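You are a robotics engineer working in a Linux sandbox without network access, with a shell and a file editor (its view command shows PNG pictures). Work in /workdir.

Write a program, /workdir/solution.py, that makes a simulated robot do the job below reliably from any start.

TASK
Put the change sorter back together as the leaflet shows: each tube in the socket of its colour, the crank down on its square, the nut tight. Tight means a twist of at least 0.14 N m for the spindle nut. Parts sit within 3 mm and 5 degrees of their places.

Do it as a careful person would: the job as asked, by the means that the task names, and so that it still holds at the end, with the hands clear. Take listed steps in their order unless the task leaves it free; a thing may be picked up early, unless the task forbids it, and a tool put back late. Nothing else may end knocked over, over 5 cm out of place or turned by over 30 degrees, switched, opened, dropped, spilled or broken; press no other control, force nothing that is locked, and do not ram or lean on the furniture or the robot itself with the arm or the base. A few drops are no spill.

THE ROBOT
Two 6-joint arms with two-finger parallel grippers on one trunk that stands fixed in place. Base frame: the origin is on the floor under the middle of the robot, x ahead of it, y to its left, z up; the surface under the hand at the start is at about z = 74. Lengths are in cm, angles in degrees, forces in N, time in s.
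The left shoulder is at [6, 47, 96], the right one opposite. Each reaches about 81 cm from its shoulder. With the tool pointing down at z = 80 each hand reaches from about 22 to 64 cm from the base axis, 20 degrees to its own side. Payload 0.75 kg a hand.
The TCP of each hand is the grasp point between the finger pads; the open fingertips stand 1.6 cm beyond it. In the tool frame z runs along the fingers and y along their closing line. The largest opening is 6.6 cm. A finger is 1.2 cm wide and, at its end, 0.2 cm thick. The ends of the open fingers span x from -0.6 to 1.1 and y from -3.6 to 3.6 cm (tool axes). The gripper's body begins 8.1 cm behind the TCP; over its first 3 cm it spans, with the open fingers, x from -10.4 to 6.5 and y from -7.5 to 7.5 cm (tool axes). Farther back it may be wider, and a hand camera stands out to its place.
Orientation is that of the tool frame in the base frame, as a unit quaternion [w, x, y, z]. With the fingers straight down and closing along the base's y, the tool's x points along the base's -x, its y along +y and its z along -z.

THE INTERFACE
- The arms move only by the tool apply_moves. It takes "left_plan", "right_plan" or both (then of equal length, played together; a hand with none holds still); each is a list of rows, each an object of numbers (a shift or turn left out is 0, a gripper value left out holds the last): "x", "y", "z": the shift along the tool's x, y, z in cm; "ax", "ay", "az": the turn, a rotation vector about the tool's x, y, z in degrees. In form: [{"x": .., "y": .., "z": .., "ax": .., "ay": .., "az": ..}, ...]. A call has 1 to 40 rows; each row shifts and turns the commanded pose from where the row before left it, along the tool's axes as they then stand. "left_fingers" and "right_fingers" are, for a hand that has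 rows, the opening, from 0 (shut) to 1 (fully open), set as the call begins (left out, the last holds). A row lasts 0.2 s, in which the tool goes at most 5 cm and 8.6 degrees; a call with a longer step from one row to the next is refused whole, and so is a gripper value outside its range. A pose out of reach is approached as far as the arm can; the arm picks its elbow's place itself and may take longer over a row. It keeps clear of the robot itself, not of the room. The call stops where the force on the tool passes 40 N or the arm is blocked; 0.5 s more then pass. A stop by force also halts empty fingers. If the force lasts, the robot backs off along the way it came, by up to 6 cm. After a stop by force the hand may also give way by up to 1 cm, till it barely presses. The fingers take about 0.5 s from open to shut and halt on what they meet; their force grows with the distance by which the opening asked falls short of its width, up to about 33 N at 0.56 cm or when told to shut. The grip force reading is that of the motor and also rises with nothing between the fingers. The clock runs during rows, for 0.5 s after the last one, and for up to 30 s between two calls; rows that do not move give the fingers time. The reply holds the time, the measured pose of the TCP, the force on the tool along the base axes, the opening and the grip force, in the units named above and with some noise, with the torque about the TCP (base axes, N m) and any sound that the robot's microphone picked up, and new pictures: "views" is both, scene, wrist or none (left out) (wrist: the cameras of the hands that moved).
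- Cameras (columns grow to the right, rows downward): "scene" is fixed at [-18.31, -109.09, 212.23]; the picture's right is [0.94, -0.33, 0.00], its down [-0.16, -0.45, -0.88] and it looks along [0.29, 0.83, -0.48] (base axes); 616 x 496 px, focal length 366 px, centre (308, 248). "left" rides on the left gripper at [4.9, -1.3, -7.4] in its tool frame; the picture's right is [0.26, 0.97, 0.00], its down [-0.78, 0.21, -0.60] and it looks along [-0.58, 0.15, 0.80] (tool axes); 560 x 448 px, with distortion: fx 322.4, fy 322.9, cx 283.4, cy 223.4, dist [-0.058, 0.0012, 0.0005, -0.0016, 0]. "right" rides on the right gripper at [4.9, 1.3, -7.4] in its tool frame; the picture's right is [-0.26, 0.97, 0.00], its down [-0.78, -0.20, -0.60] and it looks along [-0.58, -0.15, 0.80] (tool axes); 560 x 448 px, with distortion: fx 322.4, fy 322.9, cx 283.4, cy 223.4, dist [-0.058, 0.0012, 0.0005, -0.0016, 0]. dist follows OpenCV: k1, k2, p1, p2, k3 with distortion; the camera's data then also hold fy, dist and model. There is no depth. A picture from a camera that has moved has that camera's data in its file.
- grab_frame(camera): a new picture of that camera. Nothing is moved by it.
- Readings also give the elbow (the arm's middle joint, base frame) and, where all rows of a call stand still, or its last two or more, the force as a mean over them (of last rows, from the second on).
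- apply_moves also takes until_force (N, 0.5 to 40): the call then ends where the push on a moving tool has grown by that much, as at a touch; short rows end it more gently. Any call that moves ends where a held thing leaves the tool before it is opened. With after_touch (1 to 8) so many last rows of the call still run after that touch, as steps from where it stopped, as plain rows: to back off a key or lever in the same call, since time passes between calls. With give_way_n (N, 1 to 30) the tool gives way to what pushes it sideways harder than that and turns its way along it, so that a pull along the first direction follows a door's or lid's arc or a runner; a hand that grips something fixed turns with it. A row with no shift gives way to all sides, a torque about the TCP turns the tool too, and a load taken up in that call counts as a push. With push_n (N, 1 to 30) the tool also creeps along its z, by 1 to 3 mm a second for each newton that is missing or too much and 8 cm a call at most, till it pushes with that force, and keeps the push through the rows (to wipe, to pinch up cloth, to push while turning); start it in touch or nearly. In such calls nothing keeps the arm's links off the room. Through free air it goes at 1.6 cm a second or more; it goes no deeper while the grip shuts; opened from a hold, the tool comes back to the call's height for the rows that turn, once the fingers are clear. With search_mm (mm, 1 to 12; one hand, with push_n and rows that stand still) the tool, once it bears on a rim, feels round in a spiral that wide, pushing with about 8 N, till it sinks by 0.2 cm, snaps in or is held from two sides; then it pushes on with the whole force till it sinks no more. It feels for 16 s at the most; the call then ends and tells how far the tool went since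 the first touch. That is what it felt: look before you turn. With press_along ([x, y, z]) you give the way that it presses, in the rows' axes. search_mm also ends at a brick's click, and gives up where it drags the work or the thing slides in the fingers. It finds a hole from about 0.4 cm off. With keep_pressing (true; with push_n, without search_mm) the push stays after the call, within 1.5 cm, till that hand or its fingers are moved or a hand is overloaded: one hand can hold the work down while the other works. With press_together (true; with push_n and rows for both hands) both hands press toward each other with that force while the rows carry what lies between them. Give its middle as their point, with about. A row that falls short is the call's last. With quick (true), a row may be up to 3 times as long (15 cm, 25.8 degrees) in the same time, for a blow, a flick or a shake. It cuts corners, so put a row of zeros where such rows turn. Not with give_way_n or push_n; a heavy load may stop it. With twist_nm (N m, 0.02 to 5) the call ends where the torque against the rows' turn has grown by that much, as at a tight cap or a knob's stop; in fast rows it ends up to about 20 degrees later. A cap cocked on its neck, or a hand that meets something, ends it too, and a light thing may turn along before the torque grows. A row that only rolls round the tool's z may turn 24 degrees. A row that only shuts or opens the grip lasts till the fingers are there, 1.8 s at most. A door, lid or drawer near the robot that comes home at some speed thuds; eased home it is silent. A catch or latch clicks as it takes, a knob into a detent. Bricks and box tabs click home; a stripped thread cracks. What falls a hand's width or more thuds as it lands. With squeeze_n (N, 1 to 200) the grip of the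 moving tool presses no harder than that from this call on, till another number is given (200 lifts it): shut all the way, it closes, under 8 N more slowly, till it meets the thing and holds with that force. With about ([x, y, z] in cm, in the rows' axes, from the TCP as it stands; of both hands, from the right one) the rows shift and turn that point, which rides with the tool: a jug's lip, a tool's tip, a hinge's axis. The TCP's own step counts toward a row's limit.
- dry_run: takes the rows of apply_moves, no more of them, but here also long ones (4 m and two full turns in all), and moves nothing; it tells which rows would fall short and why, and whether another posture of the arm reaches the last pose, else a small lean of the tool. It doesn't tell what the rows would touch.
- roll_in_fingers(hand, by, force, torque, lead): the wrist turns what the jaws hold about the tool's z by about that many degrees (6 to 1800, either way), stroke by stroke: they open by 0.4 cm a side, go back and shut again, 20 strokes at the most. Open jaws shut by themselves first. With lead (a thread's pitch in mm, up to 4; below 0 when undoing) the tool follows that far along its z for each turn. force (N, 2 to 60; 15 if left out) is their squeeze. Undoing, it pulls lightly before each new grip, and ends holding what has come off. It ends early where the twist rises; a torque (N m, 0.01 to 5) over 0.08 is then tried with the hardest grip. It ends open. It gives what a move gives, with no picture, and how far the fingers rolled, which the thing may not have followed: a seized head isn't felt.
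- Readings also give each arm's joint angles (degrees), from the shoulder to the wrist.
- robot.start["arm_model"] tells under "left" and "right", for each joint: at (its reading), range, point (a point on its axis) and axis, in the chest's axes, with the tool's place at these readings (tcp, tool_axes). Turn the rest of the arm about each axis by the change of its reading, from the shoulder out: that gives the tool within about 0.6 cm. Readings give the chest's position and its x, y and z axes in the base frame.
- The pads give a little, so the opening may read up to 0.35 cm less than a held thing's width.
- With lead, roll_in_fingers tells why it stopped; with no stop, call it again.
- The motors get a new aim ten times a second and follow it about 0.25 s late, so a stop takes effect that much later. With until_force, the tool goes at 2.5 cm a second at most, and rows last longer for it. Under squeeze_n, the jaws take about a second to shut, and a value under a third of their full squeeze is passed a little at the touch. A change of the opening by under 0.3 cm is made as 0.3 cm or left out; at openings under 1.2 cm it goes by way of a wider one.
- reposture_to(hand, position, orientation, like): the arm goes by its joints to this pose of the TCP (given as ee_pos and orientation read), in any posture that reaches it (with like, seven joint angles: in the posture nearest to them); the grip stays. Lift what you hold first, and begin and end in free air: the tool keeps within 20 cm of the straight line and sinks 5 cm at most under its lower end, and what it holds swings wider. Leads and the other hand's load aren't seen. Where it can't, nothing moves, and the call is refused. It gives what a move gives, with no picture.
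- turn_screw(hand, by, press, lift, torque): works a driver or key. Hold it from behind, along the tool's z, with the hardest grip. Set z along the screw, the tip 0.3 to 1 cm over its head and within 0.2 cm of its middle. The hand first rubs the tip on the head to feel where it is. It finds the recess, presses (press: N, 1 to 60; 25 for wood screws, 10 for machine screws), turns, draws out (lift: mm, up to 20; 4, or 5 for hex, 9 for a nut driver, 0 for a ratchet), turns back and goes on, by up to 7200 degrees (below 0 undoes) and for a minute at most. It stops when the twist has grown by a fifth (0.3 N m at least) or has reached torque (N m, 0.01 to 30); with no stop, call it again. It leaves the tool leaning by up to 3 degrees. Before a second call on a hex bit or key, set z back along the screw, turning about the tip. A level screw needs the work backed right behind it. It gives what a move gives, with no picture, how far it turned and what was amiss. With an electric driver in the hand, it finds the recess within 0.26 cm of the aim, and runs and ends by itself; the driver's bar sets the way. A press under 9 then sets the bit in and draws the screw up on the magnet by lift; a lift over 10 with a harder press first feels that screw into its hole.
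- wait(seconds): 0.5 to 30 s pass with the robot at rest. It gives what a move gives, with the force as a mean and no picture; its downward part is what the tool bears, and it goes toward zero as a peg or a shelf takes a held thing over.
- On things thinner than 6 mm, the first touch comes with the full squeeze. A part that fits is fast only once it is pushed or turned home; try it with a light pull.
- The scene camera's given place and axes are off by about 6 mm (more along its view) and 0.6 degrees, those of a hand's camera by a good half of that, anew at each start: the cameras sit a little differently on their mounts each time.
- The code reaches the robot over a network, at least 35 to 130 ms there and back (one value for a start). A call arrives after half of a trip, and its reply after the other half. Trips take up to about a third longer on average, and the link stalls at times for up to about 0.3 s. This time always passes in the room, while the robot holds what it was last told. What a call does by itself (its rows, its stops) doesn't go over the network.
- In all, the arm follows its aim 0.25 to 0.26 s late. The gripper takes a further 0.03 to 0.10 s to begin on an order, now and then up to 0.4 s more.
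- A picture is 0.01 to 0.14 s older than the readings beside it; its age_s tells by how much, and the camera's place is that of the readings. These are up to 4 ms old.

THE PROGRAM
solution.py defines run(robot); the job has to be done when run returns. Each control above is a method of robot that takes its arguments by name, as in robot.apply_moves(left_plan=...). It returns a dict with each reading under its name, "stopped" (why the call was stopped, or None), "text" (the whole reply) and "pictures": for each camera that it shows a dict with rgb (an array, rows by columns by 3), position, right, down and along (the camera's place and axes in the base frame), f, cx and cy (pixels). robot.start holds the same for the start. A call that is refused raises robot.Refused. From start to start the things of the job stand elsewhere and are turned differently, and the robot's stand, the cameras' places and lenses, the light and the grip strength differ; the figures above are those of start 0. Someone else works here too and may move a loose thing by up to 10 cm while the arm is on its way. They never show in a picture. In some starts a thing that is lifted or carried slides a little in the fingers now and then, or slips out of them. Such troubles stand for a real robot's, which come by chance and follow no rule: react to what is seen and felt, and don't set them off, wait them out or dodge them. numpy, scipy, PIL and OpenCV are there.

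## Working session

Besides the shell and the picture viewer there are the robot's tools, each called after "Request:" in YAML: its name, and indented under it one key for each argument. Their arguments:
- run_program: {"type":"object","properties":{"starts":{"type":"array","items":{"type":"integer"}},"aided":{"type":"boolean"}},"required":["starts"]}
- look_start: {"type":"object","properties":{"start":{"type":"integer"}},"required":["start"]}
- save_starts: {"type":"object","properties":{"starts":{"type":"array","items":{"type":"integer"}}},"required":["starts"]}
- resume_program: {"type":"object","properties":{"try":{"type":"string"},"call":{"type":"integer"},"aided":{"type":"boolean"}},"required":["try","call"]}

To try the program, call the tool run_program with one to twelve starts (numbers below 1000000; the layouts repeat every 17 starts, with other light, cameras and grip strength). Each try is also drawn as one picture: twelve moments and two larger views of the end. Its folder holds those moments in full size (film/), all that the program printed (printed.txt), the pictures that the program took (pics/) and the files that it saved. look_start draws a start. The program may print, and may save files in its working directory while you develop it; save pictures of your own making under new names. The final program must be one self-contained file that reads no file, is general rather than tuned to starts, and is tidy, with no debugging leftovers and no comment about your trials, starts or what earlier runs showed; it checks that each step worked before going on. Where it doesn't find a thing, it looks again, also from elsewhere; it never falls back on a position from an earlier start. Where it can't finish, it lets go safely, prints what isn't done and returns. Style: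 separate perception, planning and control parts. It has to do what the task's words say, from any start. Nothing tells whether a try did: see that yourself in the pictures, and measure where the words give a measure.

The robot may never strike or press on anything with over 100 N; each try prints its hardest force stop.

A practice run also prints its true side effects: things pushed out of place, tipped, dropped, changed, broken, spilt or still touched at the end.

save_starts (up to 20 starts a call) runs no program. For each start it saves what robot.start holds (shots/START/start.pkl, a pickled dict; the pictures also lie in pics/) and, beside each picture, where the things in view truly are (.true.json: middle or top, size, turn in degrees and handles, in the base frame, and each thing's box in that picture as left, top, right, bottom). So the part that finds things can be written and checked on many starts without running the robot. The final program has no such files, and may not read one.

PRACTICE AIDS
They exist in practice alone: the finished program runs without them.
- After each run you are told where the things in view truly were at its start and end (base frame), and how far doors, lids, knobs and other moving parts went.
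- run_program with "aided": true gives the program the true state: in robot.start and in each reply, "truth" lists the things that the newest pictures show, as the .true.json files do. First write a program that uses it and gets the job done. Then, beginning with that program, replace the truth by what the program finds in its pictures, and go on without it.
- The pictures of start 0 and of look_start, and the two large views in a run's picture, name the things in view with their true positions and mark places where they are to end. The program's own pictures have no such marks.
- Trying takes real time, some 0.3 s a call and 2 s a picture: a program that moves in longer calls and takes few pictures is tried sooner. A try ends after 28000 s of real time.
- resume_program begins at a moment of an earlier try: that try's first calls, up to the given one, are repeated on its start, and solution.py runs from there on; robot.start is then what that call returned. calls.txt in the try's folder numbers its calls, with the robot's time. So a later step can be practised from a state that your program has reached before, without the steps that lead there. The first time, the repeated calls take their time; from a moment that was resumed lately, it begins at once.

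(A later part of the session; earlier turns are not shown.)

```bash
cd /workdir; cat src/g_workbench.py src/h_delivery.py
```

```text
# =============================================================================
# Control: both arms, with their cameras, among the parts
# =============================================================================

class Workbench:
    """Looks, and moves either hand clear of everything that is known to be on the table."""

    LEAFLET = Shape(9, Box((70, 100), (-60, 18), (0, 27), GLASS))
    CALIBRATION_LOOKS, SURVEY_VIEWS = 8, 36

    def __init__(self, robot):
        self.robot = robot
        self.world = World(robot.start)
        self.vision = Vision(self.world, robot.start)
        self.arms = {hand: Arm(robot, hand, self.world.read) for hand in HANDS}
        self.random = np.random.default_rng(1)
        self.looks, self.pictures = 0, []
        self.front = -np.inf    # the least x to which the table is known to reach
        self.wary = True        # whether to keep above wherever a missing part might stand

    def held(self, hand):
        return [name for name in self.world.parts() if self.world.holders[name] == hand]

    def missing(self):
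        return [name for name in PARTS if not self.world.knows(name)]

    def obstacles(self, hand=None, without=(), ahead=()):
        """What may be in the way of a hand, with the postures ahead of the other; with no hand, the things alone."""
        world, table = self.world, self.world.pose('table')
        bodies = [(PARTS[name].shape, world.pose(name)) for name in world.parts()
                  if name not in without and world.holders[name] != hand]
        bodies += [(self.LEAFLET, table), (PLINTH, np.eye(4))]
        if self.missing() and self.wary:
            height = max(PARTS[name].shape.high[2] for name in self.missing()) + 0.5
            bodies.append((Shape(9, Box((17, 95), (-70, 70), (0, height), GLASS)), table))
            bodies += [(Shape(9, Box(*zip(PARTS[name].shape.low, PARTS[name].shape.high), GLASS)), pose)
                       for name, pose in self.vision.last_poses.items() if name in self.missing()]
        balls = None
        if hand:
            other = OTHER_HAND[hand]
            postures = np.vstack([world.joints[other], *ahead])
            centres, radii = world.linkages[other].balls(postures, hand_balls(world.openings[other], coarse=True))
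            balls = np.concatenate(centres), np.tile(radii, len(postures))
        return Obstacles(table[2, 3], bodies, balls, self.front)

    def carried(self, hand, opening=None):
        """Balls, in the tool's axes, that cover a hand and what it holds."""
        balls = [hand_balls(max(opening or 0, self.world.openings[hand]))]
        for name in self.held(hand):
            points = transform(self.world.pose(name, hand), PARTS[name].shape.samples)
            balls.append(np.c_[points, np.full(len(points), 0.2)])
        return np.vstack(balls)

    def look(self, *hands):
        """Takes and reads pictures; returns the names of the parts that were seen."""
        reply = self.robot.apply_moves(views='wrist', **{hand + '_plan': [{}] for hand in hands})
        for arm in self.arms.values():
            arm.note(reply)
        for name in self.held('left') + self.held('right'):
            self.world.loosen(name, self.world.play(name, 0.04))
        self.pictures = [self.vision.develop(hand, reply['pictures'][hand]) for hand in hands]
        self.looks += 1
        if self.looks <= self.CALIBRATION_LOOKS:
            for picture in self.pictures:
                self.vision.calibrate(picture)
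        return self.vision.update(self.pictures)

    def make_way(self, hand, postures):
        """Sends the other arm to rest if it is near any of these postures."""
        if self.crowded(hand, postures):
            self.rest(OTHER_HAND[hand])

    def crowded(self, hand, joints):
        other_arm = Obstacles(0, [], self.obstacles(hand).balls)
        return other_arm.arm_clearance(self.world.linkages[hand], joints, self.carried(hand)).min() < 1.0

    def travel(self, hand, goal, opening=None, yield_way=True):
        """Takes an arm round the obstacles to these joint angles; tells if there was a way."""
        arm, linkage = self.arms[hand], self.world.linkages[hand]
        route = None
        if not self.crowded(hand, goal):
            route = plan_route(linkage, arm.joints, goal, self.carried(hand, opening), self.obstacles(hand))
        if route is None:
            return yield_way and self.rest(OTHER_HAND[hand]) and self.travel(hand, goal, opening, False)
        path = []
        for leg, (first, second) in enumerate(zip([arm.joints, *route], route)):
            if np.abs(second - first).max() > 0.01:
                line = linkage.line(first, second, 2.2 if leg in (0, len(route) - 1) else 4.2, 7.4)
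                path += [(first + line[0]) / 2, *line[:-1], (np.vstack([first, line])[-2] + second) / 2, second]
        fingers = {} if opening is None or self.held(hand) else {hand + '_fingers': opening / FULL_OPENING}
        arm.follow(path or [goal], **fingers)
        return True

    def rest(self, hand):
        return self.travel(hand, resting_joints(self.world.linkages[hand]), yield_way=False)

    def line_to(self, hand, pose, step):
        """Joint angles that take a tool straight to a pose."""
        start = self.world.pose(hand)
        twist = pose_twist(inverse(start) @ pose)
        count = int(np.max(np.divide(gap(start, pose), [step, 3 * step]))) + 1
        return self.reach(hand, np.array([start @ twist_pose(twist * (i + 1) / count) for i in range(count)]))

    def reach(self, hand, tools, tolerance=0.4):
        """Joint angles that bring a tool this near to each of the poses."""
        linkage = self.world.linkages[hand]
        path = np.clip(linkage.solve(tools, JOINT_LOW[2]), JOINT_LOW - 4, JOINT_HIGH + 1)
        if np.linalg.norm((linkage.tool(path) - tools)[..., :3, 3], axis=-1).max() > tolerance:
            raise Trouble(f'the {hand} hand cannot reach far enough')
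        return path

    def back_off(self, hand):
        """Draws a hand back along its fingers, or as nearly so as it can."""
        tools = self.world.pose(hand) @ shift(z=-np.arange(1, APPROACH + 0.1))
        self.arms[hand].follow(self.reach(hand, tools, np.inf))

    def glide(self, hand, pose, step=1.5, **options):
        self.arms[hand].follow(self.line_to(hand, pose, step), **options)

    def settle(self, hand, pose, tolerance, point=(0, 0, 0), tries=3):
        """Glides to a pose, and corrects until a point of the tool is near enough its place."""
        for _ in range(tries):
            self.glide(hand, pose)
            if gap(pose @ shift(*point), self.world.pose(hand) @ shift(*point))[0] < tolerance:
                break

    def view(self, hand, points, weights, style, across=None, opening=FULL_OPENING, ahead=()):
        """Brings a hand's camera to where it sees the points; tells if it got there."""
        here = self.arms[hand].joints
        views = plan_view(self.world.linkages[hand], here, self.vision.lenses[hand],
                          points, weights, style, self.obstacles(hand, ahead=ahead), self.random, across)
        return any(np.allclose(joints, here) or self.travel(hand, joints, opening, False) for joints in views)

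    def points_on(self, name, count):
        points = transform(self.world.pose(name), PARTS[name].shape.samples)
        return points[::len(points) // count + 1]

    def inspect(self, hand, name, style=CLOSE_VIEW):
        """Looks closely at a part; tells if it was seen."""
        points = self.points_on(name, 80)
        return self.view(hand, points, np.ones(len(points)), style) and name in self.look(hand)

    def coverage(self, picture, spots):
        """How well, from 0 to 1, a picture would show a part that stood on each of the spots."""
        camera = self.world.pose(picture.hand + ' camera')
        local = transform(inverse(camera), np.array([spots, spots + [0, 0, 5]]))
        ranges = np.linalg.norm(local[0], axis=1)
        return (picture.lens.sees(local, picture.cover, 25).all(0) * np.minimum(45 / ranges, 1) ** 2
                * (camera[2, 3] - spots[:, 2] > 0.66 * ranges) * ~self.obstacles().hides(spots, camera[:3, 3]))

    def lose_missed(self):
        """Gives up the places of parts that are no longer seen there; of a holder before what it holds."""
        world, vision = self.world, self.vision
        for name in world.parts():
            if (world.knows(name) and vision.misses[name] >= 2 and name not in vision.fitted
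                    and world.holders[name] not in HANDS):
                vision.lose(name)

    def survey(self, least_views=0):
        """Looks over the table from changing places until every part on it is accounted for."""
        spots = TABLE_SPOTS + [0, 0, TABLE_LEVEL + 1.5]
        spots = spots[self.LEAFLET.distance(TABLE_SPOTS) > 0]
        coverage = np.zeros(len(spots))
        for count in range(self.SURVEY_VIEWS):
            self.lose_missed()
            if count >= least_views and not self.missing():
                return
            points, weights, style, across = spots, 0.3 ** coverage, SURVEY_VIEW, None
            for name, pose in self.vision.last_poses.items():
                if name in self.missing():
                    weights = np.where(np.linalg.norm(spots[:, :2] - pose[:2, 3], axis=1) < 14,
                                       13 * 0.3 ** coverage, weights)
            for search in list(self.vision.searches.values())[:count % 9 < 6 and self.world.knows('base')]:
                points = transform(self.world.pose('table'), search.likely_places(200))
                weights, style = np.ones(len(points)), SEARCH_VIEW
                across = self.world.pose(self.pictures[0].hand + ' camera')[:3, 3]
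            shares = {hand: weights * np.interp(points[:, 1] * SIDE[hand], [-16, 0], [1e-6, 1]) for hand in HANDS}
            if count % 3 == 0:
                hand = max(HANDS, key=lambda hand: shares[hand].sum() / (5 if self.held(hand) else 1))
                self.rest(OTHER_HAND[hand])
            self.view(hand, points, shares[hand], style, across, FULL_OPENING - 1.2 * (count % 2))
            self.look(hand)
            coverage += self.coverage(self.pictures[0], spots)
            if points is spots:
                coverage += 0.15 * shares[hand] / shares[hand].max()
        raise Defeat('not found: ' + ', '.join(self.missing()))


# =============================================================================
# Control: setting a part into its seat
# =============================================================================

def grasp_on(world, name):
    """The grasp by which a part is now held."""
    hand = world.holders[name]
    return Grasp(world.pose(hand, name), world.openings[hand], FULL_OPENING, 0)


class Station:
    """A hand at work on a part over its seat, with the other camera watching. Heights count from the seat."""

    def __init__(self, bench, name, seat, grasps):
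        """Chooses the best of each hand's grasps, and of the seat's equal places."""
        self.bench, self.world, self.name, self.seat = bench, bench.world, name, seat
        choices = []
        for hand, options in grasps.items():
            costs, spans = seat_costs(self.world.linkages[hand], options, self.world.pose(seat.host), seat,
                                      bench.obstacles(without=[name]), leeway=0.3)
            choices += [(costs[i, j], hand, options[i], spans[i, j], j) for i, j in enumerate(costs.argmin(1))]
        self.cost, self.hand, self.grasp, self.span, index = min(choices, key=lambda choice: choice[0] + choice[2].cost)
        self.place = equivalents(seat.pose, seat.turns)[index]
        self.arm, self.linkage = bench.arms[self.hand], self.world.linkages[self.hand]
        self.cameras = (self.hand,) if seat.host == 'table' else HANDS
        note('station', name, seat.host, self.hand, self.cost, self.span)

    def frame(self):
        return self.world.pose(self.seat.host) @ self.place

    def grip(self):
        """The pose of the tool in the part's frame."""
        return self.grasp.pose

    def tool_at(self, height, aside=np.eye(4)):
        """The pose of the tool that holds the part at this height, and so far from over its place."""
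        return self.frame() @ shift(z=height) @ aside @ self.seat.stance @ self.grip()

    def offset(self):
        """The part's pose, seen from its place."""
        return inverse(self.frame()) @ self.world.pose(self.name) @ inverse(self.seat.stance)

    def height(self):
        return self.offset()[2, 3]

    def ahead(self):
        """Postures that the arm is going to take."""
        low = self.tool_at(self.seat.slide, turn('z', -np.arange(0, self.span + 1, 15)))
        return self.linkage.solve(np.array([self.tool_at(rise_over(self.seat)), *low, *(low @ shift(z=-APPROACH))]))

    def watch(self):
        """Brings the other camera to where it sees the seat and the part, most of all its outer ends."""
        if self.seat.host == 'table':
            return
        own, base = PARTS[self.name].shape.samples, self.bench.points_on('base', 90)
        radii = np.linalg.norm(own[:, :2], axis=1)
        own = own[self.bench.random.choice(len(own), 50, p=radii ** 8 / (radii ** 8).sum())]
        own = transform(self.frame() @ shift(z=self.seat.ledges[-1].height + 0.5), own)
        nearness = 1 / (3 + np.linalg.norm(base - self.frame()[:3, 3], axis=1)) ** 2
        weights = np.r_[np.full(len(own), 1 / len(own)), nearness / nearness.sum()]
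        self.bench.view(OTHER_HAND[self.hand], np.vstack([own, base]), weights, SIDE_VIEW,
                        self.world.pose(self.hand + ' camera')[:3, 3], ahead=self.ahead())

    def look(self, slide):
        """Looks at the part and the base, which a slide of that length may have nudged."""
        self.world.loosen('base', on_table(slide / 3, slide))
        self.bench.look(*self.cameras)
        if self.bench.vision.misses['base'] >= 2:
            raise Trouble('the base is not where it was')


class Delivery(Station):
    """Takes a held part to a seat and sets it in."""

    # The way onto a ledge: the share of the lead, the height over it, the share of the tilt, the press in N.
    LANDING = [(1, 0.2, 1, 0), (1, 0, 1, 0), (0.3, -0.05, 1, 0.4), (-0.3, -0.1, 1, 0.7),
               (-1.2, -0.15, 1, 0.9), (-0.6, -0.2, 0.5, 0.9), (0, -0.3, 0, 0.8)]
    LEAD = 0.17
    TRIES = 8

    def __init__(self, bench, name, seat):
        super().__init__(bench, name, seat, {bench.world.holders[name]: [grasp_on(bench.world, name)]})

    def grip(self):
        return self.world.pose(self.hand, self.name)

    def is_past(self, ledge):
        corners = transform(self.offset(), np.pad(ledge.corners, [(0, 0), (0, 1)]))
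        return corners[:, 2].max() < ledge.height - 0.25

    def look(self, slide):
        """Looks at the part, which may have slid that far in the fingers."""
        self.world.loosen(self.name, self.world.play(self.name, slide, slide / 4))
        super().look(slide)

    def pressing(self, tool, force):
        """Joint angles at which the tool presses the part down with this force."""
        joints = self.bench.reach(self.hand, tool)
        return joints + force * self.linkage.bend(joints, self.world.pose(self.name)[:3, 3])

    def approach(self):
        """Carries the part over its seat and brings the other camera to watch."""
        bench, hover = self.bench, rise_over(self.seat)
        stops = self.linkage.solve(np.array([self.tool_at(hover + rise) for rise in np.arange(HOVER, 11)]))
        room = bench.obstacles(without=[self.name]).arm_clearance(self.linkage, stops, bench.carried(self.hand))
        bench.make_way(self.hand, self.ahead())
        best = (np.minimum(room, OPEN_ROOM + 0.3) - 9 * (joint_margin(stops) < 0)).argmax()
        if not bench.travel(self.hand, stops[best]):
            raise Trouble(f'no way to the seat of the {self.name}')
        self.watch()
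        self.look(0.1)
        bench.glide(self.hand, self.tool_at(hover))
        self.look(0.03)

    def lower(self, height):
        """Lets the part down along its guides, a stretch at a time."""
        while self.height() > height + 2.4:
            before = self.height()
            self.bench.glide(self.hand, self.tool_at(max(before - 2.4, height + 1.0)), 0.5, learn=False)
            self.look(0.08)
            note('lower', self.name, pose_twist(self.offset()))
            if self.height() > before - 0.3:
                raise Trouble(f'the {self.name} jams')

    def land(self, ledge):
        """Feels the part past a ledge: its low edge goes in first and is drawn against its side."""
        bench, turns = self.bench, self.seat.turns
        ways = turn('z', np.arange(turns / 2, 360, turns))[:, :3, 0]
        outward = ways[(ways @ inverse(self.frame())[:3] @ np.r_[SHOULDER[self.hand], 1]).argmin()] * (ledge.tilt != 0)
        for attempt in range(self.TRIES):
            stray = twist_pose(bench.random.normal(size=6) * min(attempt, 4) * [0.035, 0.035, 0, 0, 0, 0.006])

            def tool(lead, rise, tilt):
                swing = lead * ledge.swing * (-1) ** attempt
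                turning = tilt * ledge.tilt * np.cross(outward, [0, 0, 1]) + [0, 0, swing]
                aside = twist_pose(np.r_[lead * self.LEAD * outward, np.radians(turning)])
                return self.tool_at(ledge.height + rise, stray @ aside)

            bench.settle(self.hand, tool(1, 0.5, 1), 0.15, self.world.pose(self.name, self.hand)[:3, 3], 2)
            note('aimed', self.name, pose_twist(self.offset()))
            self.arm.follow([self.pressing(tool(*row[:3]), row[3]) for row in self.LANDING], learn=False)
            self.look(0.08)
            note('landed', self.name, attempt, pose_twist(self.offset()), self.height() - ledge.height, self.is_past(ledge))
            if self.is_past(ledge):
                return
            self.rise_to(ledge.height + 0.8)
            self.look(0.05)
        raise Trouble(f'the {self.name} does not go in')

    def insert(self):
        """Takes the part past each ledge and down to its seat."""
        for ledge in self.seat.ledges:
            if not self.is_past(ledge):
                self.lower(ledge.height)
                self.land(ledge)
        self.lower(self.seat.slide)
        home = self.tool_at(min(self.seat.slide, self.height()))
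        self.arm.follow([*self.bench.line_to(self.hand, home, 0.5), self.pressing(home, 0.6)], learn=False)
        note('home', self.name, pose_twist(self.offset()))
        if self.seat.thread:
            self.start_thread()

    def start_thread(self):
        """Gives the nut a first stroke, pressing it down, and tries with a light pull whether it has caught."""
        self.arm.shut(8)
        turns = turn('z', -np.linspace(0, self.span, int(self.span / 4)))
        self.arm.follow([self.pressing(tool, 1.5) for tool in self.tool_at(0, turns)], learn=False)
        sunk = self.height() < -0.35
        self.bench.glide(self.hand, self.tool_at(0.8, turns[-1]), 0.4, learn=False)
        self.look(0.15)
        note('pulled', pose_twist(self.offset()), sunk)
        if self.is_past(self.seat.ledges[0]):
            return self.bench.glide(self.hand, self.tool_at(self.height(), turns[-1]), learn=False)
        if sunk:        # the nut slides over the thread only when it is upside down
            self.rise_to(rise_over(self.seat))
            over = about(PARTS[self.name].shape.centre, turn('x', 180))
            self.world.put(self.name, self.hand, self.world.pose(self.name, self.hand) @ over, covariance(0.1, 2))
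        raise Trouble('the thread has not caught')

    def release(self):
        """Lets go of the part and draws the hand back."""
        self.place = self.place @ turn('z', yaw_of(self.offset()))
        self.arm.set_fingers(release_opening(self.arm.opening) + 0.2)
        self.expect(max(self.height(), 0))
        self.bench.back_off(self.hand)

    def expect(self, drop=0.0):
        """Takes it that the part has gone into its place from this height."""
        if self.seat.host == 'table':
            tilt = lean_of(self.seat.stance)
            pose = self.place @ self.seat.stance if tilt > FALLEN else self.place
            self.world.put(self.name, 'table', pose, on_table(0.3 + min(tilt / 50, 1), 3 + min(tilt / 5, 10), pose))
        else:
            self.world.put(self.name, self.seat.host, self.place,
                           covariance((0.05, 0.05, 0.12 + drop / 3), (0.8, 0.8, 2)))
        self.bench.vision.misses[self.name] = 0

    def rise_to(self, height):
        rise = max(height - self.height(), 0.5)
        self.bench.glide(self.hand, shift(z=rise) @ self.world.pose(self.hand), 0.6, learn=False)
```

```bash
cd /workdir; cat src/b_parts.py src/f_control.py
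```

```text
# =============================================================================
# Models of the parts
# =============================================================================
# Each part's frame has its origin on the underside and z up. On the base, x runs
# along the row of sockets and -y is the front.

ANY, GLASS, TEAL, GREEN, RED, BLUE, ORANGE, YELLOW, CREAM, BLACK, BRASS, WOOD, STEEL = range(13)

FEET, PLATE_TOP, POST_TOP, TOWER_TOP, LUG_TOP = 0.22, 1.97, 9.74, 11.75, 12.44
SOCKET_Y, SOCKET_TOP, SLOT_Y = -5.31, 3.0, -7.905
SPINDLE, SPINDLE_TOP = (0, 1.73), 19.0
PIN_X, PIN_TOP, FOOT_CIRCLE = 8.41, 11.0, 11.0
TUBE_HEIGHT, TUBE_RINGS = 7.48, (2.4, 4.4, 6.4)
STAND_FLOOR, STRIP_LEVEL = 0.4, 7.0
BOWL_FLOOR, HUB_TOP, SQUARE_TOP = 0.43, 4.57, 5.37
KNOB_X, CRANK_PLAY = 5.64, 9.0
# Colour, place of the socket along the row, and radius of each tube.
TUBES = {'quarter tube': (ORANGE, 5.60, 1.455), 'dime tube': (GREEN, -5.60, 1.135),
         'nickel tube': (BLUE, 1.71, 1.30), 'penny tube': (RED, -2.00, 1.19)}
ROUND = 15          # the step of the turns that are tried for a round part
FALLEN = 55         # the lean beyond which a part does not settle on its foot

# pose: the tool in the part's frame; width: of the part between the pads;
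# opening: of the fingers on the way in; cost: how much it is to be avoided;
# hinge: a frame on the part's opposite edge, with x along it and z towards the hand.
Grasp = namedtuple('Grasp', 'pose width opening cost hinge', defaults=[np.eye(4)])
# Pairs of points, facing along the normals, at the first of which a channel of the picture reads higher.
Marks = namedtuple('Marks', 'channel higher lower normals')
TINT, SATURATION, BRIGHTNESS = range(3)
# For a part that has fallen over. grasps: more of them; sides: the turns about x at which it can lie;
# tilts: those from which it settles on its foot.
Righting = namedtuple('Righting', 'grasps sides tilts', defaults=[(), (), (0, 20, -20, 35, -35, 50, -50)])
# symmetry: the turn about z that leaves the part the same; key: a colour to seek it by, and
# where on the part, give or take, its middle lies; patch: how much of it shows, in square cm;
# swivel: how far it may turn about z as the fingers shut on it; marks: what tells its ends apart.
Part = namedtuple('Part', 'shape symmetry key patch grasps swivel marks righting',
                  defaults=[(), 0, (), Righting()])


def pinches(point, heading, width, opening, depth, cost=0.0, steepest=50):
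    """Grasps that close across the heading and lean along it, with the point on the pads."""
    grasps = []
    for way, lean in product((0, 180), range(-steepest, steepest + 1, 5)):
        if abs(lean) > 20 or lean % 10 == 0:
            pose = (shift(*point) @ turn('z', heading + way) @ turn('y', -lean) @ DOWN
                    @ shift(-0.2 * depth, 0, -depth))
            grasps.append(Grasp(pose, width, opening, cost + (lean / 30) ** 2 + 0.3 * (lean < 0)))
    return grasps


def fan(frame, leans, width, opening, depth, cost=2.0):
    """Grasps that close along the y of a frame, at its origin, and lean from its z."""
    pad = DOWN @ shift(-0.2 * depth, 0, -depth)
    return [Grasp(frame @ turn('y', lean) @ turn('z', way) @ pad, width, opening, cost)
            for lean, way in product(leans, (0, 180))]


def base_part():
    pieces = [Box((-9.5, 9.5), (-9.0, 9.0), (FEET, PLATE_TOP), TEAL, 0.49),
              Box((-3.38, 3.38), (-2.6, 8.42), (1.37, TOWER_TOP), TEAL, 0.4),
              Ring(SPINDLE, 0, 0.39, (TOWER_TOP - 0.3, 18.87), STEEL, 0.25)]
    for colour, x, radius in TUBES.values():
        pieces.append(Ring((x, SOCKET_Y), radius + 0.07, radius + 0.36, (PLATE_TOP, SOCKET_TOP), colour, 0))
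    for side in (-1, 1):
        post = (1.67, POST_TOP)
        pieces += [Box((side * 0.91, side * 1.5), (7.24, 8.32), (TOWER_TOP - 0.3, LUG_TOP), TEAL, 0.08),
                   Box((side * 7.73, side * 8.27), (-7.66, -4.21), post, TEAL),
                   Box((side * 7.73, side * 8.27), (-8.79, -8.15), post, TEAL),
                   Box((side * 8.27, side * 9.11), (-8.79, -4.21), post, TEAL),
                   Ring((side * PIN_X, SOCKET_Y + 0.02), 0, 0.305, (POST_TOP - 0.2, 10.87), STEEL, 0.2)]
    return Part(Shape(0.45, *pieces), 360, (TEAL, (0, 0.5, 4.5), 3.5), 380)


def tube_part(colour, radius):
    shape = Shape(0.25, Ring((0, 0), 0, radius, (0, TUBE_HEIGHT), colour, 0.04),
                  Hole((0, 0), radius - 0.2, TUBE_HEIGHT))
    grasps = pinches((0, 0, TUBE_HEIGHT - 0.7), 0, 2 * radius, 2 * radius + 2.2, 0.8, steepest=70)
    farthest = pinches((0, 0, TUBE_HEIGHT - 0.4), 0, 2 * radius, 2 * radius + 2.2, 1.15, 4, 65)
    grasps += [grasp for grasp in farthest if lean_of(grasp.pose @ DOWN) > 50]
    radial, up = turn('z', np.arange(0, 360, 20))[:, :3, 0], np.array([0, 0, 1])
    marks = [Marks(SATURATION, radius * radial + (TUBE_HEIGHT - level) * up, radius * radial + level * up, radial)
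             for level in TUBE_RINGS]
    marks.append(Marks(BRIGHTNESS, (radius - 0.1) * radial + TUBE_HEIGHT * up, 0.3 * radial + TUBE_HEIGHT * up, up))
    spares = [grasp for level in (1.0, 3.0, 5.0, 6.5) for grasp in
              fan(shift(z=level) @ turn('z', 90), range(30, 181, 15), 2 * radius, 2 * radius + 1.8, 0.8)]
    spares += [grasp for level in (2.5, 5.0) for grasp in
               fan(shift(z=level) @ turn('z', 90), range(45, 136, 15), 2 * radius, 2 * radius + 1.0, 1.4, 7)]
    return Part(shape, ROUND, (colour, (0, 0, TUBE_HEIGHT / 2), 0.8), 14, grasps, 0, marks,
                Righting(spares, (90, -90), (0,)))


def stand_part():
    blocks = [Box((x * 4.71, x * 6.27), (y * 0.275, y * 1.03), (0.25, 2.15), WOOD)
              for x, y in product((-1, 1), repeat=2)]
    plate = Box((-7.5, 7.5), (-2.97, 2.97), (0, 0.35), WOOD)
    return Part(Shape(0.3, plate, *blocks), 180, (WOOD, (0, 0, 0.5), 1.5), 70)


def shield_part():
    shape = Shape(0.25, Box((-8.2, 8.2), (-0.19, 0.19), (6.42, 7.61), BLACK),
                  Box((-8.2, 8.2), (-0.19, 0.19), (0, 6.42), GLASS, 0))
    grasps = [grasp for x in (0, -2, 2, -4, 4, -5.5, 5.5)
              for grasp in pinches((x, 0, STRIP_LEVEL), 0, 0.4, 3.2, 0.5, (x / 4) ** 2, 70)]
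    rim = np.array([(x, 0, 0) for x in range(-7, 8)] + [(x, 0, z) for x in (-8.2, 8.2) for z in range(1, 6)])
    outward = np.where(rim[:, 2:] > 0, np.sign(rim) * [0.7, 0, 0], [0, 0, -0.7])
    marks = [Marks(TINT, rim - outward, rim + outward, np.array([0, side, 0])) for side in (-1, 1)]
    spares = [grasp for x in (0, -2.5, 2.5, -5, 5, -7, 7)
              for grasp in pinches((x, 0, STRIP_LEVEL), 0, 0.4, 2.4, 0.9, 2 + (x / 4) ** 2, 50)]
    for (angle, half), x in product(((180, 3.8), (90, 8.2), (-90, 8.2)), (-3, 0, 3)):
        hinge = shift(z=3.8) @ turn('y', angle) @ shift(z=-half)
        spares += [grasp._replace(pose=hinge @ grasp.pose, hinge=hinge)
                   for grasp in pinches((x, 0, 2 * half - 0.9), 0, 0.4, 2.4, 0.9, 6, 45)]
    return Part(shape, 180, (BLACK, (0, 0, STRIP_LEVEL), 1.5), 14, grasps, 0, marks, Righting(spares))


def rail_part():
    holes = [Hole((x, 0.83), radius - 0.205, 0.47) for _, x, radius in TUBES.values()]
    holes += [Hole((side * PIN_X, 0.83), 0.37, 0.47) for side in (-1, 1)]
    shape = Shape(0.3, Box((-9.1, 9.1), (-2.57, 2.57), (0, 0.47), STEEL),
                  Box((-9.1, 9.1), (-2.57, -2.21), (0.45, 1.6), YELLOW),
                  Box((-9.1, 9.1), (2.29, 2.57), (0.37, 1.29), STEEL), *holes)
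    grasps = [grasp for x in (0, -2.5, 2.5, -5, 5)
              for grasp in pinches((x, -2.39, 1.2), 0, 0.36, 2.2, 1.1, (x / 4) ** 2)]
    spares = []
    for side, height in ((-1, 1.6), (1, 1.29)):
        wall = shift(0, 2.4 * side, height / 2) @ turn('x', -90 * side)
        spares += fan(wall, range(-45, 46, 15), height, height + 2, 0.6)
    return Part(shape, 360, (YELLOW, (0, -2.39, 1.2), 1.5), 14, grasps, righting=Righting(spares, (90, -90)))


def bowl_part():
    spout = [Box((-1.53, 1.53), (-7.44, -7.16), (0, 1.34), RED),
             Box((-1.43, 1.43), (-7.34, -5.0), (0, 0.3), RED, 0)]
    spout += [Box((side * 1.26, side * 1.53), (-7.44, -5.0), (0, 1.34), RED) for side in (-1, 1)]
    shape = Shape(0.3, Ring((0, 0), 4.915, 5.25, (0, 3.8), CREAM, 0.04),
                  Ring((0, 0), 0.476, 5.0, (0, BOWL_FLOOR), CREAM, 0),
                  Box((-0.79, 0.79), (5.0, 6.6), (0, 0.45), CREAM), *spout)
    grasps = [grasp for angle in range(0, 360, 15)
              for grasp in pinches(turn('z', angle)[:3, :3] @ [5.08, 0, 2.8], angle + 90, 0.34, 2.6, 0.6)]
    lip = np.array([(x, -7.3, 1.34) for x in (-1.4, -0.5, 0.5, 1.4)])
    marks = [Marks(SATURATION, lip, lip * [0, 0.5, 0.3], np.array([0, 0, 1]))]
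    spares = fan(shift(0, -6.7, 0.7) @ turn('z', -90), range(90, 181, 10), 3.06, 5.0, 0.6)
    return Part(shape, 360, (CREAM, (0, 0, 2.2), 1.2), 95, grasps, 3, marks, Righting(spares, (180,)))


def disc_part():
    shape = Shape(0.22, Ring((0, 0), 0, 4.6, (0, 0.41), BLACK),
                  Ring((0, 0), 0, 1.52, (0.2, HUB_TOP), BLACK),
                  Box((-0.9, 0.9), (-0.9, 0.9), (HUB_TOP - 0.2, SQUARE_TOP), STEEL),
                  Hole((0, 0), 0.47, SQUARE_TOP))
    grasps = [grasp for heading in range(0, 90, ROUND)
              for grasp in pinches((0, 0, 3.6), heading, 3.05, 5.2, 0.6, steepest=60)]
    spares = [grasp for heading in range(0, 90, ROUND) for grasp in
              fan(turn('z', heading) @ shift(0, 4.0, 0.2) @ turn('x', -90), range(-40, 41, 20), 0.41, 2.6, 0.5)]
    return Part(shape, 90, (BLACK, (0, 0, 0.8), 1.2), 60, grasps, 3, righting=Righting(spares))


def crank_part():
    frame = [box for side in (-1, 1)
             for box in (Box((side * 0.99, side * 1.6), (-1.6, 1.6), (0, 0.78), STEEL),
                         Box((-0.99, 0.99), (side * 0.99, side * 1.6), (0, 0.78), STEEL))]
    shape = Shape(0.2, Box((1.6, 6.42), (-0.59, 0.59), (0, 0.75), STEEL),
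                  Ring((KNOB_X, 0), 0, 0.69, (0.75, 3.12), RED, 0.08),
                  Ring((-3.1, 0), 0, 1.57, (0, 0.79), STEEL), *frame)
    spares = fan(shift(KNOB_X, 0, 2.1) @ turn('z', 90), range(-130, 131, 10), 1.38, 3.2, 1.0)
    for side in (-1, 1):
        spares += fan(shift(0, 1.1 * side, 0.39) @ turn('x', -90 * side), range(-50, 51, 10), 0.78, 2.8, 0.9)
    return Part(shape, 360, (RED, (KNOB_X, 0, 2.0), 0.4), 3, pinches((0, 0, 0.5), 0, 3.2, 5.0, 1.25),
                righting=Righting(spares, (111, -111)))


def nut_part():
    shape = Shape(0.14, Ring((0, 0), 0.45, 1.4, (0.1, 1.3), BRASS))
    grasps = pinches((0, 0, 1.0), 0, 2.8, 4.6, 1.1, steepest=70)
    spares = fan(shift(z=0.7) @ turn('z', 90), range(50, 181, 10), 2.8, 4.6, 1.1)
    return Part(shape, ROUND, (BRASS, (0, 0, 0.9), 0.4), 7, grasps, righting=Righting(spares, (90, -90, 180)))


# Those that a picture shows most surely come first.
PARTS = {'base': base_part(), 'bowl': bowl_part(), 'disc': disc_part(), 'rail': rail_part(),
         **{name: tube_part(colour, radius) for name, (colour, _, radius) in TUBES.items()},
         'stand': stand_part(), 'shield': shield_part(), 'nut': nut_part(), 'crank': crank_part()}
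HUB_SQUARE = Shape(0.1, Box((-0.9, 0.9), (-0.9, 0.9), (HUB_TOP, SQUARE_TOP), STEEL))
POST_GRASPS = {(x, SOCKET_Y, 0): pinches((x, -6.3, POST_TOP - 1.1), 90, 1.38, 3.4, 0.6)
               + [grasp for heading in (30, 60, 120, 150)
                  for grasp in pinches((x, SOCKET_Y, POST_TOP + 0.8), heading, 0.61, 2.6, 1.2, 5)]
               for x in (-PIN_X, PIN_X)}
KNOB_GRASPS = [grasp for heading in range(0, 180, ROUND)
               for grasp in pinches((KNOB_X, 0, 2.4), heading, 1.38, 3.4, 1.1, steepest=60)]

# Where a part may catch on its way down. height: above its place; corners: where on its underside;
# tilt: how far its near side is dipped to find the way in; swing: how far it is turned to and fro.
Ledge = namedtuple('Ledge', 'height corners tilt swing', defaults=[[(0, 0)], 0, 0])
# host: what takes the part; pose: its place in the host's frame; turns: the turn about z between
# equal places; slide: the last stretch, which it may go by itself; thread: how far down it is screwed from there;
# stance: how the part is tilted in that place; awkwardness: what each of the equal places costs later on.
Seat = namedtuple('Seat', 'host pose turns ledges slide thread stance awkwardness', defaults=[(), 0, 0, np.eye(4), 0])
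DISC_LEVEL = TOWER_TOP + BOWL_FLOOR
THREAD_TOP, THREAD_LENGTH, THREAD_PITCH = 18.57, 0.76, 0.125
SQUARE, SHIELD_ENDS = list(product((-1, 1), repeat=2)), [(-8.2, 0), (8.2, 0)]
STAND_SEAT = Seat('stand', shift(z=STAND_FLOOR), 180, [Ledge(1.75, SHIELD_ENDS, 5)])
# In the leaflet's order.
SEATS = {
    **{name: Seat('base', shift(x, SOCKET_Y, PLATE_TOP), ROUND, [Ledge(SOCKET_TOP - PLATE_TOP, SQUARE, 6)])
       for name, (_, x, _) in TUBES.items()},
    'shield': Seat('base', shift(0, SLOT_Y, PLATE_TOP), 180, [Ledge(POST_TOP - PLATE_TOP, SHIELD_ENDS, 5)], 1.0),
    'rail': Seat('base', shift(0, SOCKET_Y - 0.81, POST_TOP), 360,
                 [Ledge(PIN_TOP - POST_TOP, [(-PIN_X, 0.83), (PIN_X, 0.83)])]),
    'bowl': Seat('base', shift(*SPINDLE, TOWER_TOP), 360,
                 [Ledge(SPINDLE_TOP - TOWER_TOP), Ledge(THREAD_TOP - TOWER_TOP),
                  Ledge(LUG_TOP - TOWER_TOP, [(0, 6)], swing=2)]),
    'disc': Seat('base', shift(*SPINDLE, DISC_LEVEL), ROUND, [Ledge(SPINDLE_TOP - DISC_LEVEL)]),
    'crank': Seat('disc', shift(z=HUB_TOP), 90, [Ledge(SQUARE_TOP - HUB_TOP, SQUARE, -5)]),
    'nut': Seat('base', shift(*SPINDLE, THREAD_TOP), 5, [Ledge(SPINDLE_TOP - THREAD_TOP)], thread=THREAD_LENGTH),
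}


# =============================================================================
# Control
# =============================================================================

HARDEST = 200       # the squeeze that sets the fingers no limit


class Trouble(Exception):
    """A step did not go as planned, and may be tried again."""


class Defeat(Exception):
    """The job cannot be finished."""


class Arm:
    """Drives one soft arm in joint angles, making up for its sag and its friction."""

    SAG = np.array([0, 1.3, 0.5, 0, 0, 0])
    FRICTION = np.array([0.25, 0.3, 0.3, 0.2, 0.25, 0.2])
    LOADED_FRICTION = np.array([0, 0.5, 0.25, 0, 0, 0])
    MOST_LAG = np.array([1.0, 0.4])
    COMMAND_LOW = np.array([-174, -103, 15, -174, -104, -174])
    COMMAND_HIGH = np.array([174, 69.8, 177, 174, 125, 174])

    def __init__(self, robot, hand, on_reply):
        self.robot, self.hand, self.on_reply = robot, hand, on_reply
        self.nominal = Linkage(hand)
        # By joint: what its sag and its friction differ from the model, and the covariance of the two.
        self.lags = np.zeros((6, 2))
        self.lag_spread = np.tile(np.diag([0.3, 0.15]) ** 2, (6, 1, 1))
        self.reply, self.opening = robot.start, robot.start[hand + '_gripper_width']
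        self.command = self.joints = read_joints(hand, robot.start)

    def note(self, reply):
        self.reply, self.joints = reply, read_joints(self.hand, reply)
        self.opening = reply[self.hand + '_gripper_width']
        self.on_reply(reply)

    def _command_for(self, joints, heading=0):
        loads = joint_loads(joints)
        sag = self.SAG * loads + self.lags[:, 0]
        friction = self.FRICTION + self.LOADED_FRICTION * np.abs(loads) + self.lags[:, 1]
        return np.clip(joints - sag + friction * heading, self.COMMAND_LOW, self.COMMAND_HIGH)

    def _learn(self, start, goal, heading):
        """Corrects each moved joint's sag and friction by where it came to rest."""
        travel, miss, stretch = np.abs(goal - start), self.joints - goal, self.nominal.stretch(goal)
        # A nearly straight arm stops short of stretching out, which tells nothing about its joints.
        miss -= np.interp(goal[2], [40, 55], [1, 0]) * (miss @ stretch) * stretch
        self.lag_spread += np.diag([0.2, 0.06]) ** 2 * min(travel[:5].max() / 40 + 0.004, 1)
        for joint in np.flatnonzero(np.abs(heading) == 1):
            row, spread = np.array([1, -heading[joint]]), self.lag_spread[joint]
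            gain = spread @ row / (row @ spread @ row + 0.17 ** 2)
            lags = self.lags[joint] + gain * np.clip(miss[joint], -1, 1)
            self.lags[joint] = np.clip(lags, -self.MOST_LAG, self.MOST_LAG)
            self.lag_spread[joint] -= np.outer(gain, row @ spread)

    def take_over(self):
        """Sets the commanded pose outright, to where it holds the arm as it stands."""
        self.command = self._command_for(self.joints)
        pose = self.nominal.tool(self.command)
        orientation = np.roll(Rotation.from_matrix(pose[:3, :3]).as_quat(), 1)
        try:
            self.note(self.robot.reposture_to(hand=self.hand, position=pose[:3, 3].tolist(),
                                              orientation=orientation.tolist()))
        except self.robot.Refused:
            self.command = self.joints

    def _rows_to(self, command):
        """Rows from the last commanded pose to this one."""
        rows = []
        for joints in self.nominal.line(self.command, command, 4.8, 8.3):
            twist = pose_twist(inverse(self.nominal.tool(self.command)) @ self.nominal.tool(joints))
            values = np.r_[twist[:3], np.degrees(twist[3:])].tolist()
            rows.append(dict(zip(('x', 'y', 'z', 'ax', 'ay', 'az'), values)))
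            self.command = joints
        return rows

    def _send(self, rows, **options):
        for first in range(0, len(rows), 40):
            last = first + 40 >= len(rows)
            chosen = {key: value for key, value in options.items() if last or key != 'views'}
            try:
                self.note(self.robot.apply_moves(**{self.hand + '_plan': rows[first:first + 40]}, **chosen))
                stop = self.reply['stopped'] or ('out of reach' in self.reply['text'] and 'a row fell short')
            except self.robot.Refused as refusal:
                stop = refusal
            if stop:
                self.take_over()
                raise Trouble(f'the {self.hand} arm was stopped ({stop})')

    def follow(self, path, dwell=1, learn=True, relax=True, **options):
        """Moves through these joint angles, one to a row, then eases off so that no joint creeps on."""
        start, rows, heading = self.joints, [], np.zeros(6)
        for previous, joints in zip([start, *path], path):
            heading = np.clip(heading + (joints - previous) / 0.12, -1, 1)
            rows += self._rows_to(self._command_for(joints, heading))
        rows += [{}] * dwell
        if relax:
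            rows += self._rows_to(self._command_for(path[-1]))
        self._send(rows, **options)
        if learn:
            self._learn(start, path[-1], heading)

    def hold(self, rows=1, **options):
        """Stands still for some rows."""
        self._send([{}] * rows, **options)

    def set_fingers(self, opening, **options):
        self.hold(3, **{self.hand + '_fingers': min(opening / FULL_OPENING, 1.0)}, **options)

    def shut(self, squeeze=HARDEST):
        self.set_fingers(0, squeeze_n=squeeze)

    def twist(self):
        """The torque about the vertical on the tool, with the joints' friction in it."""
        return self.reply[self.hand + '_wrist_torque'][2]
```

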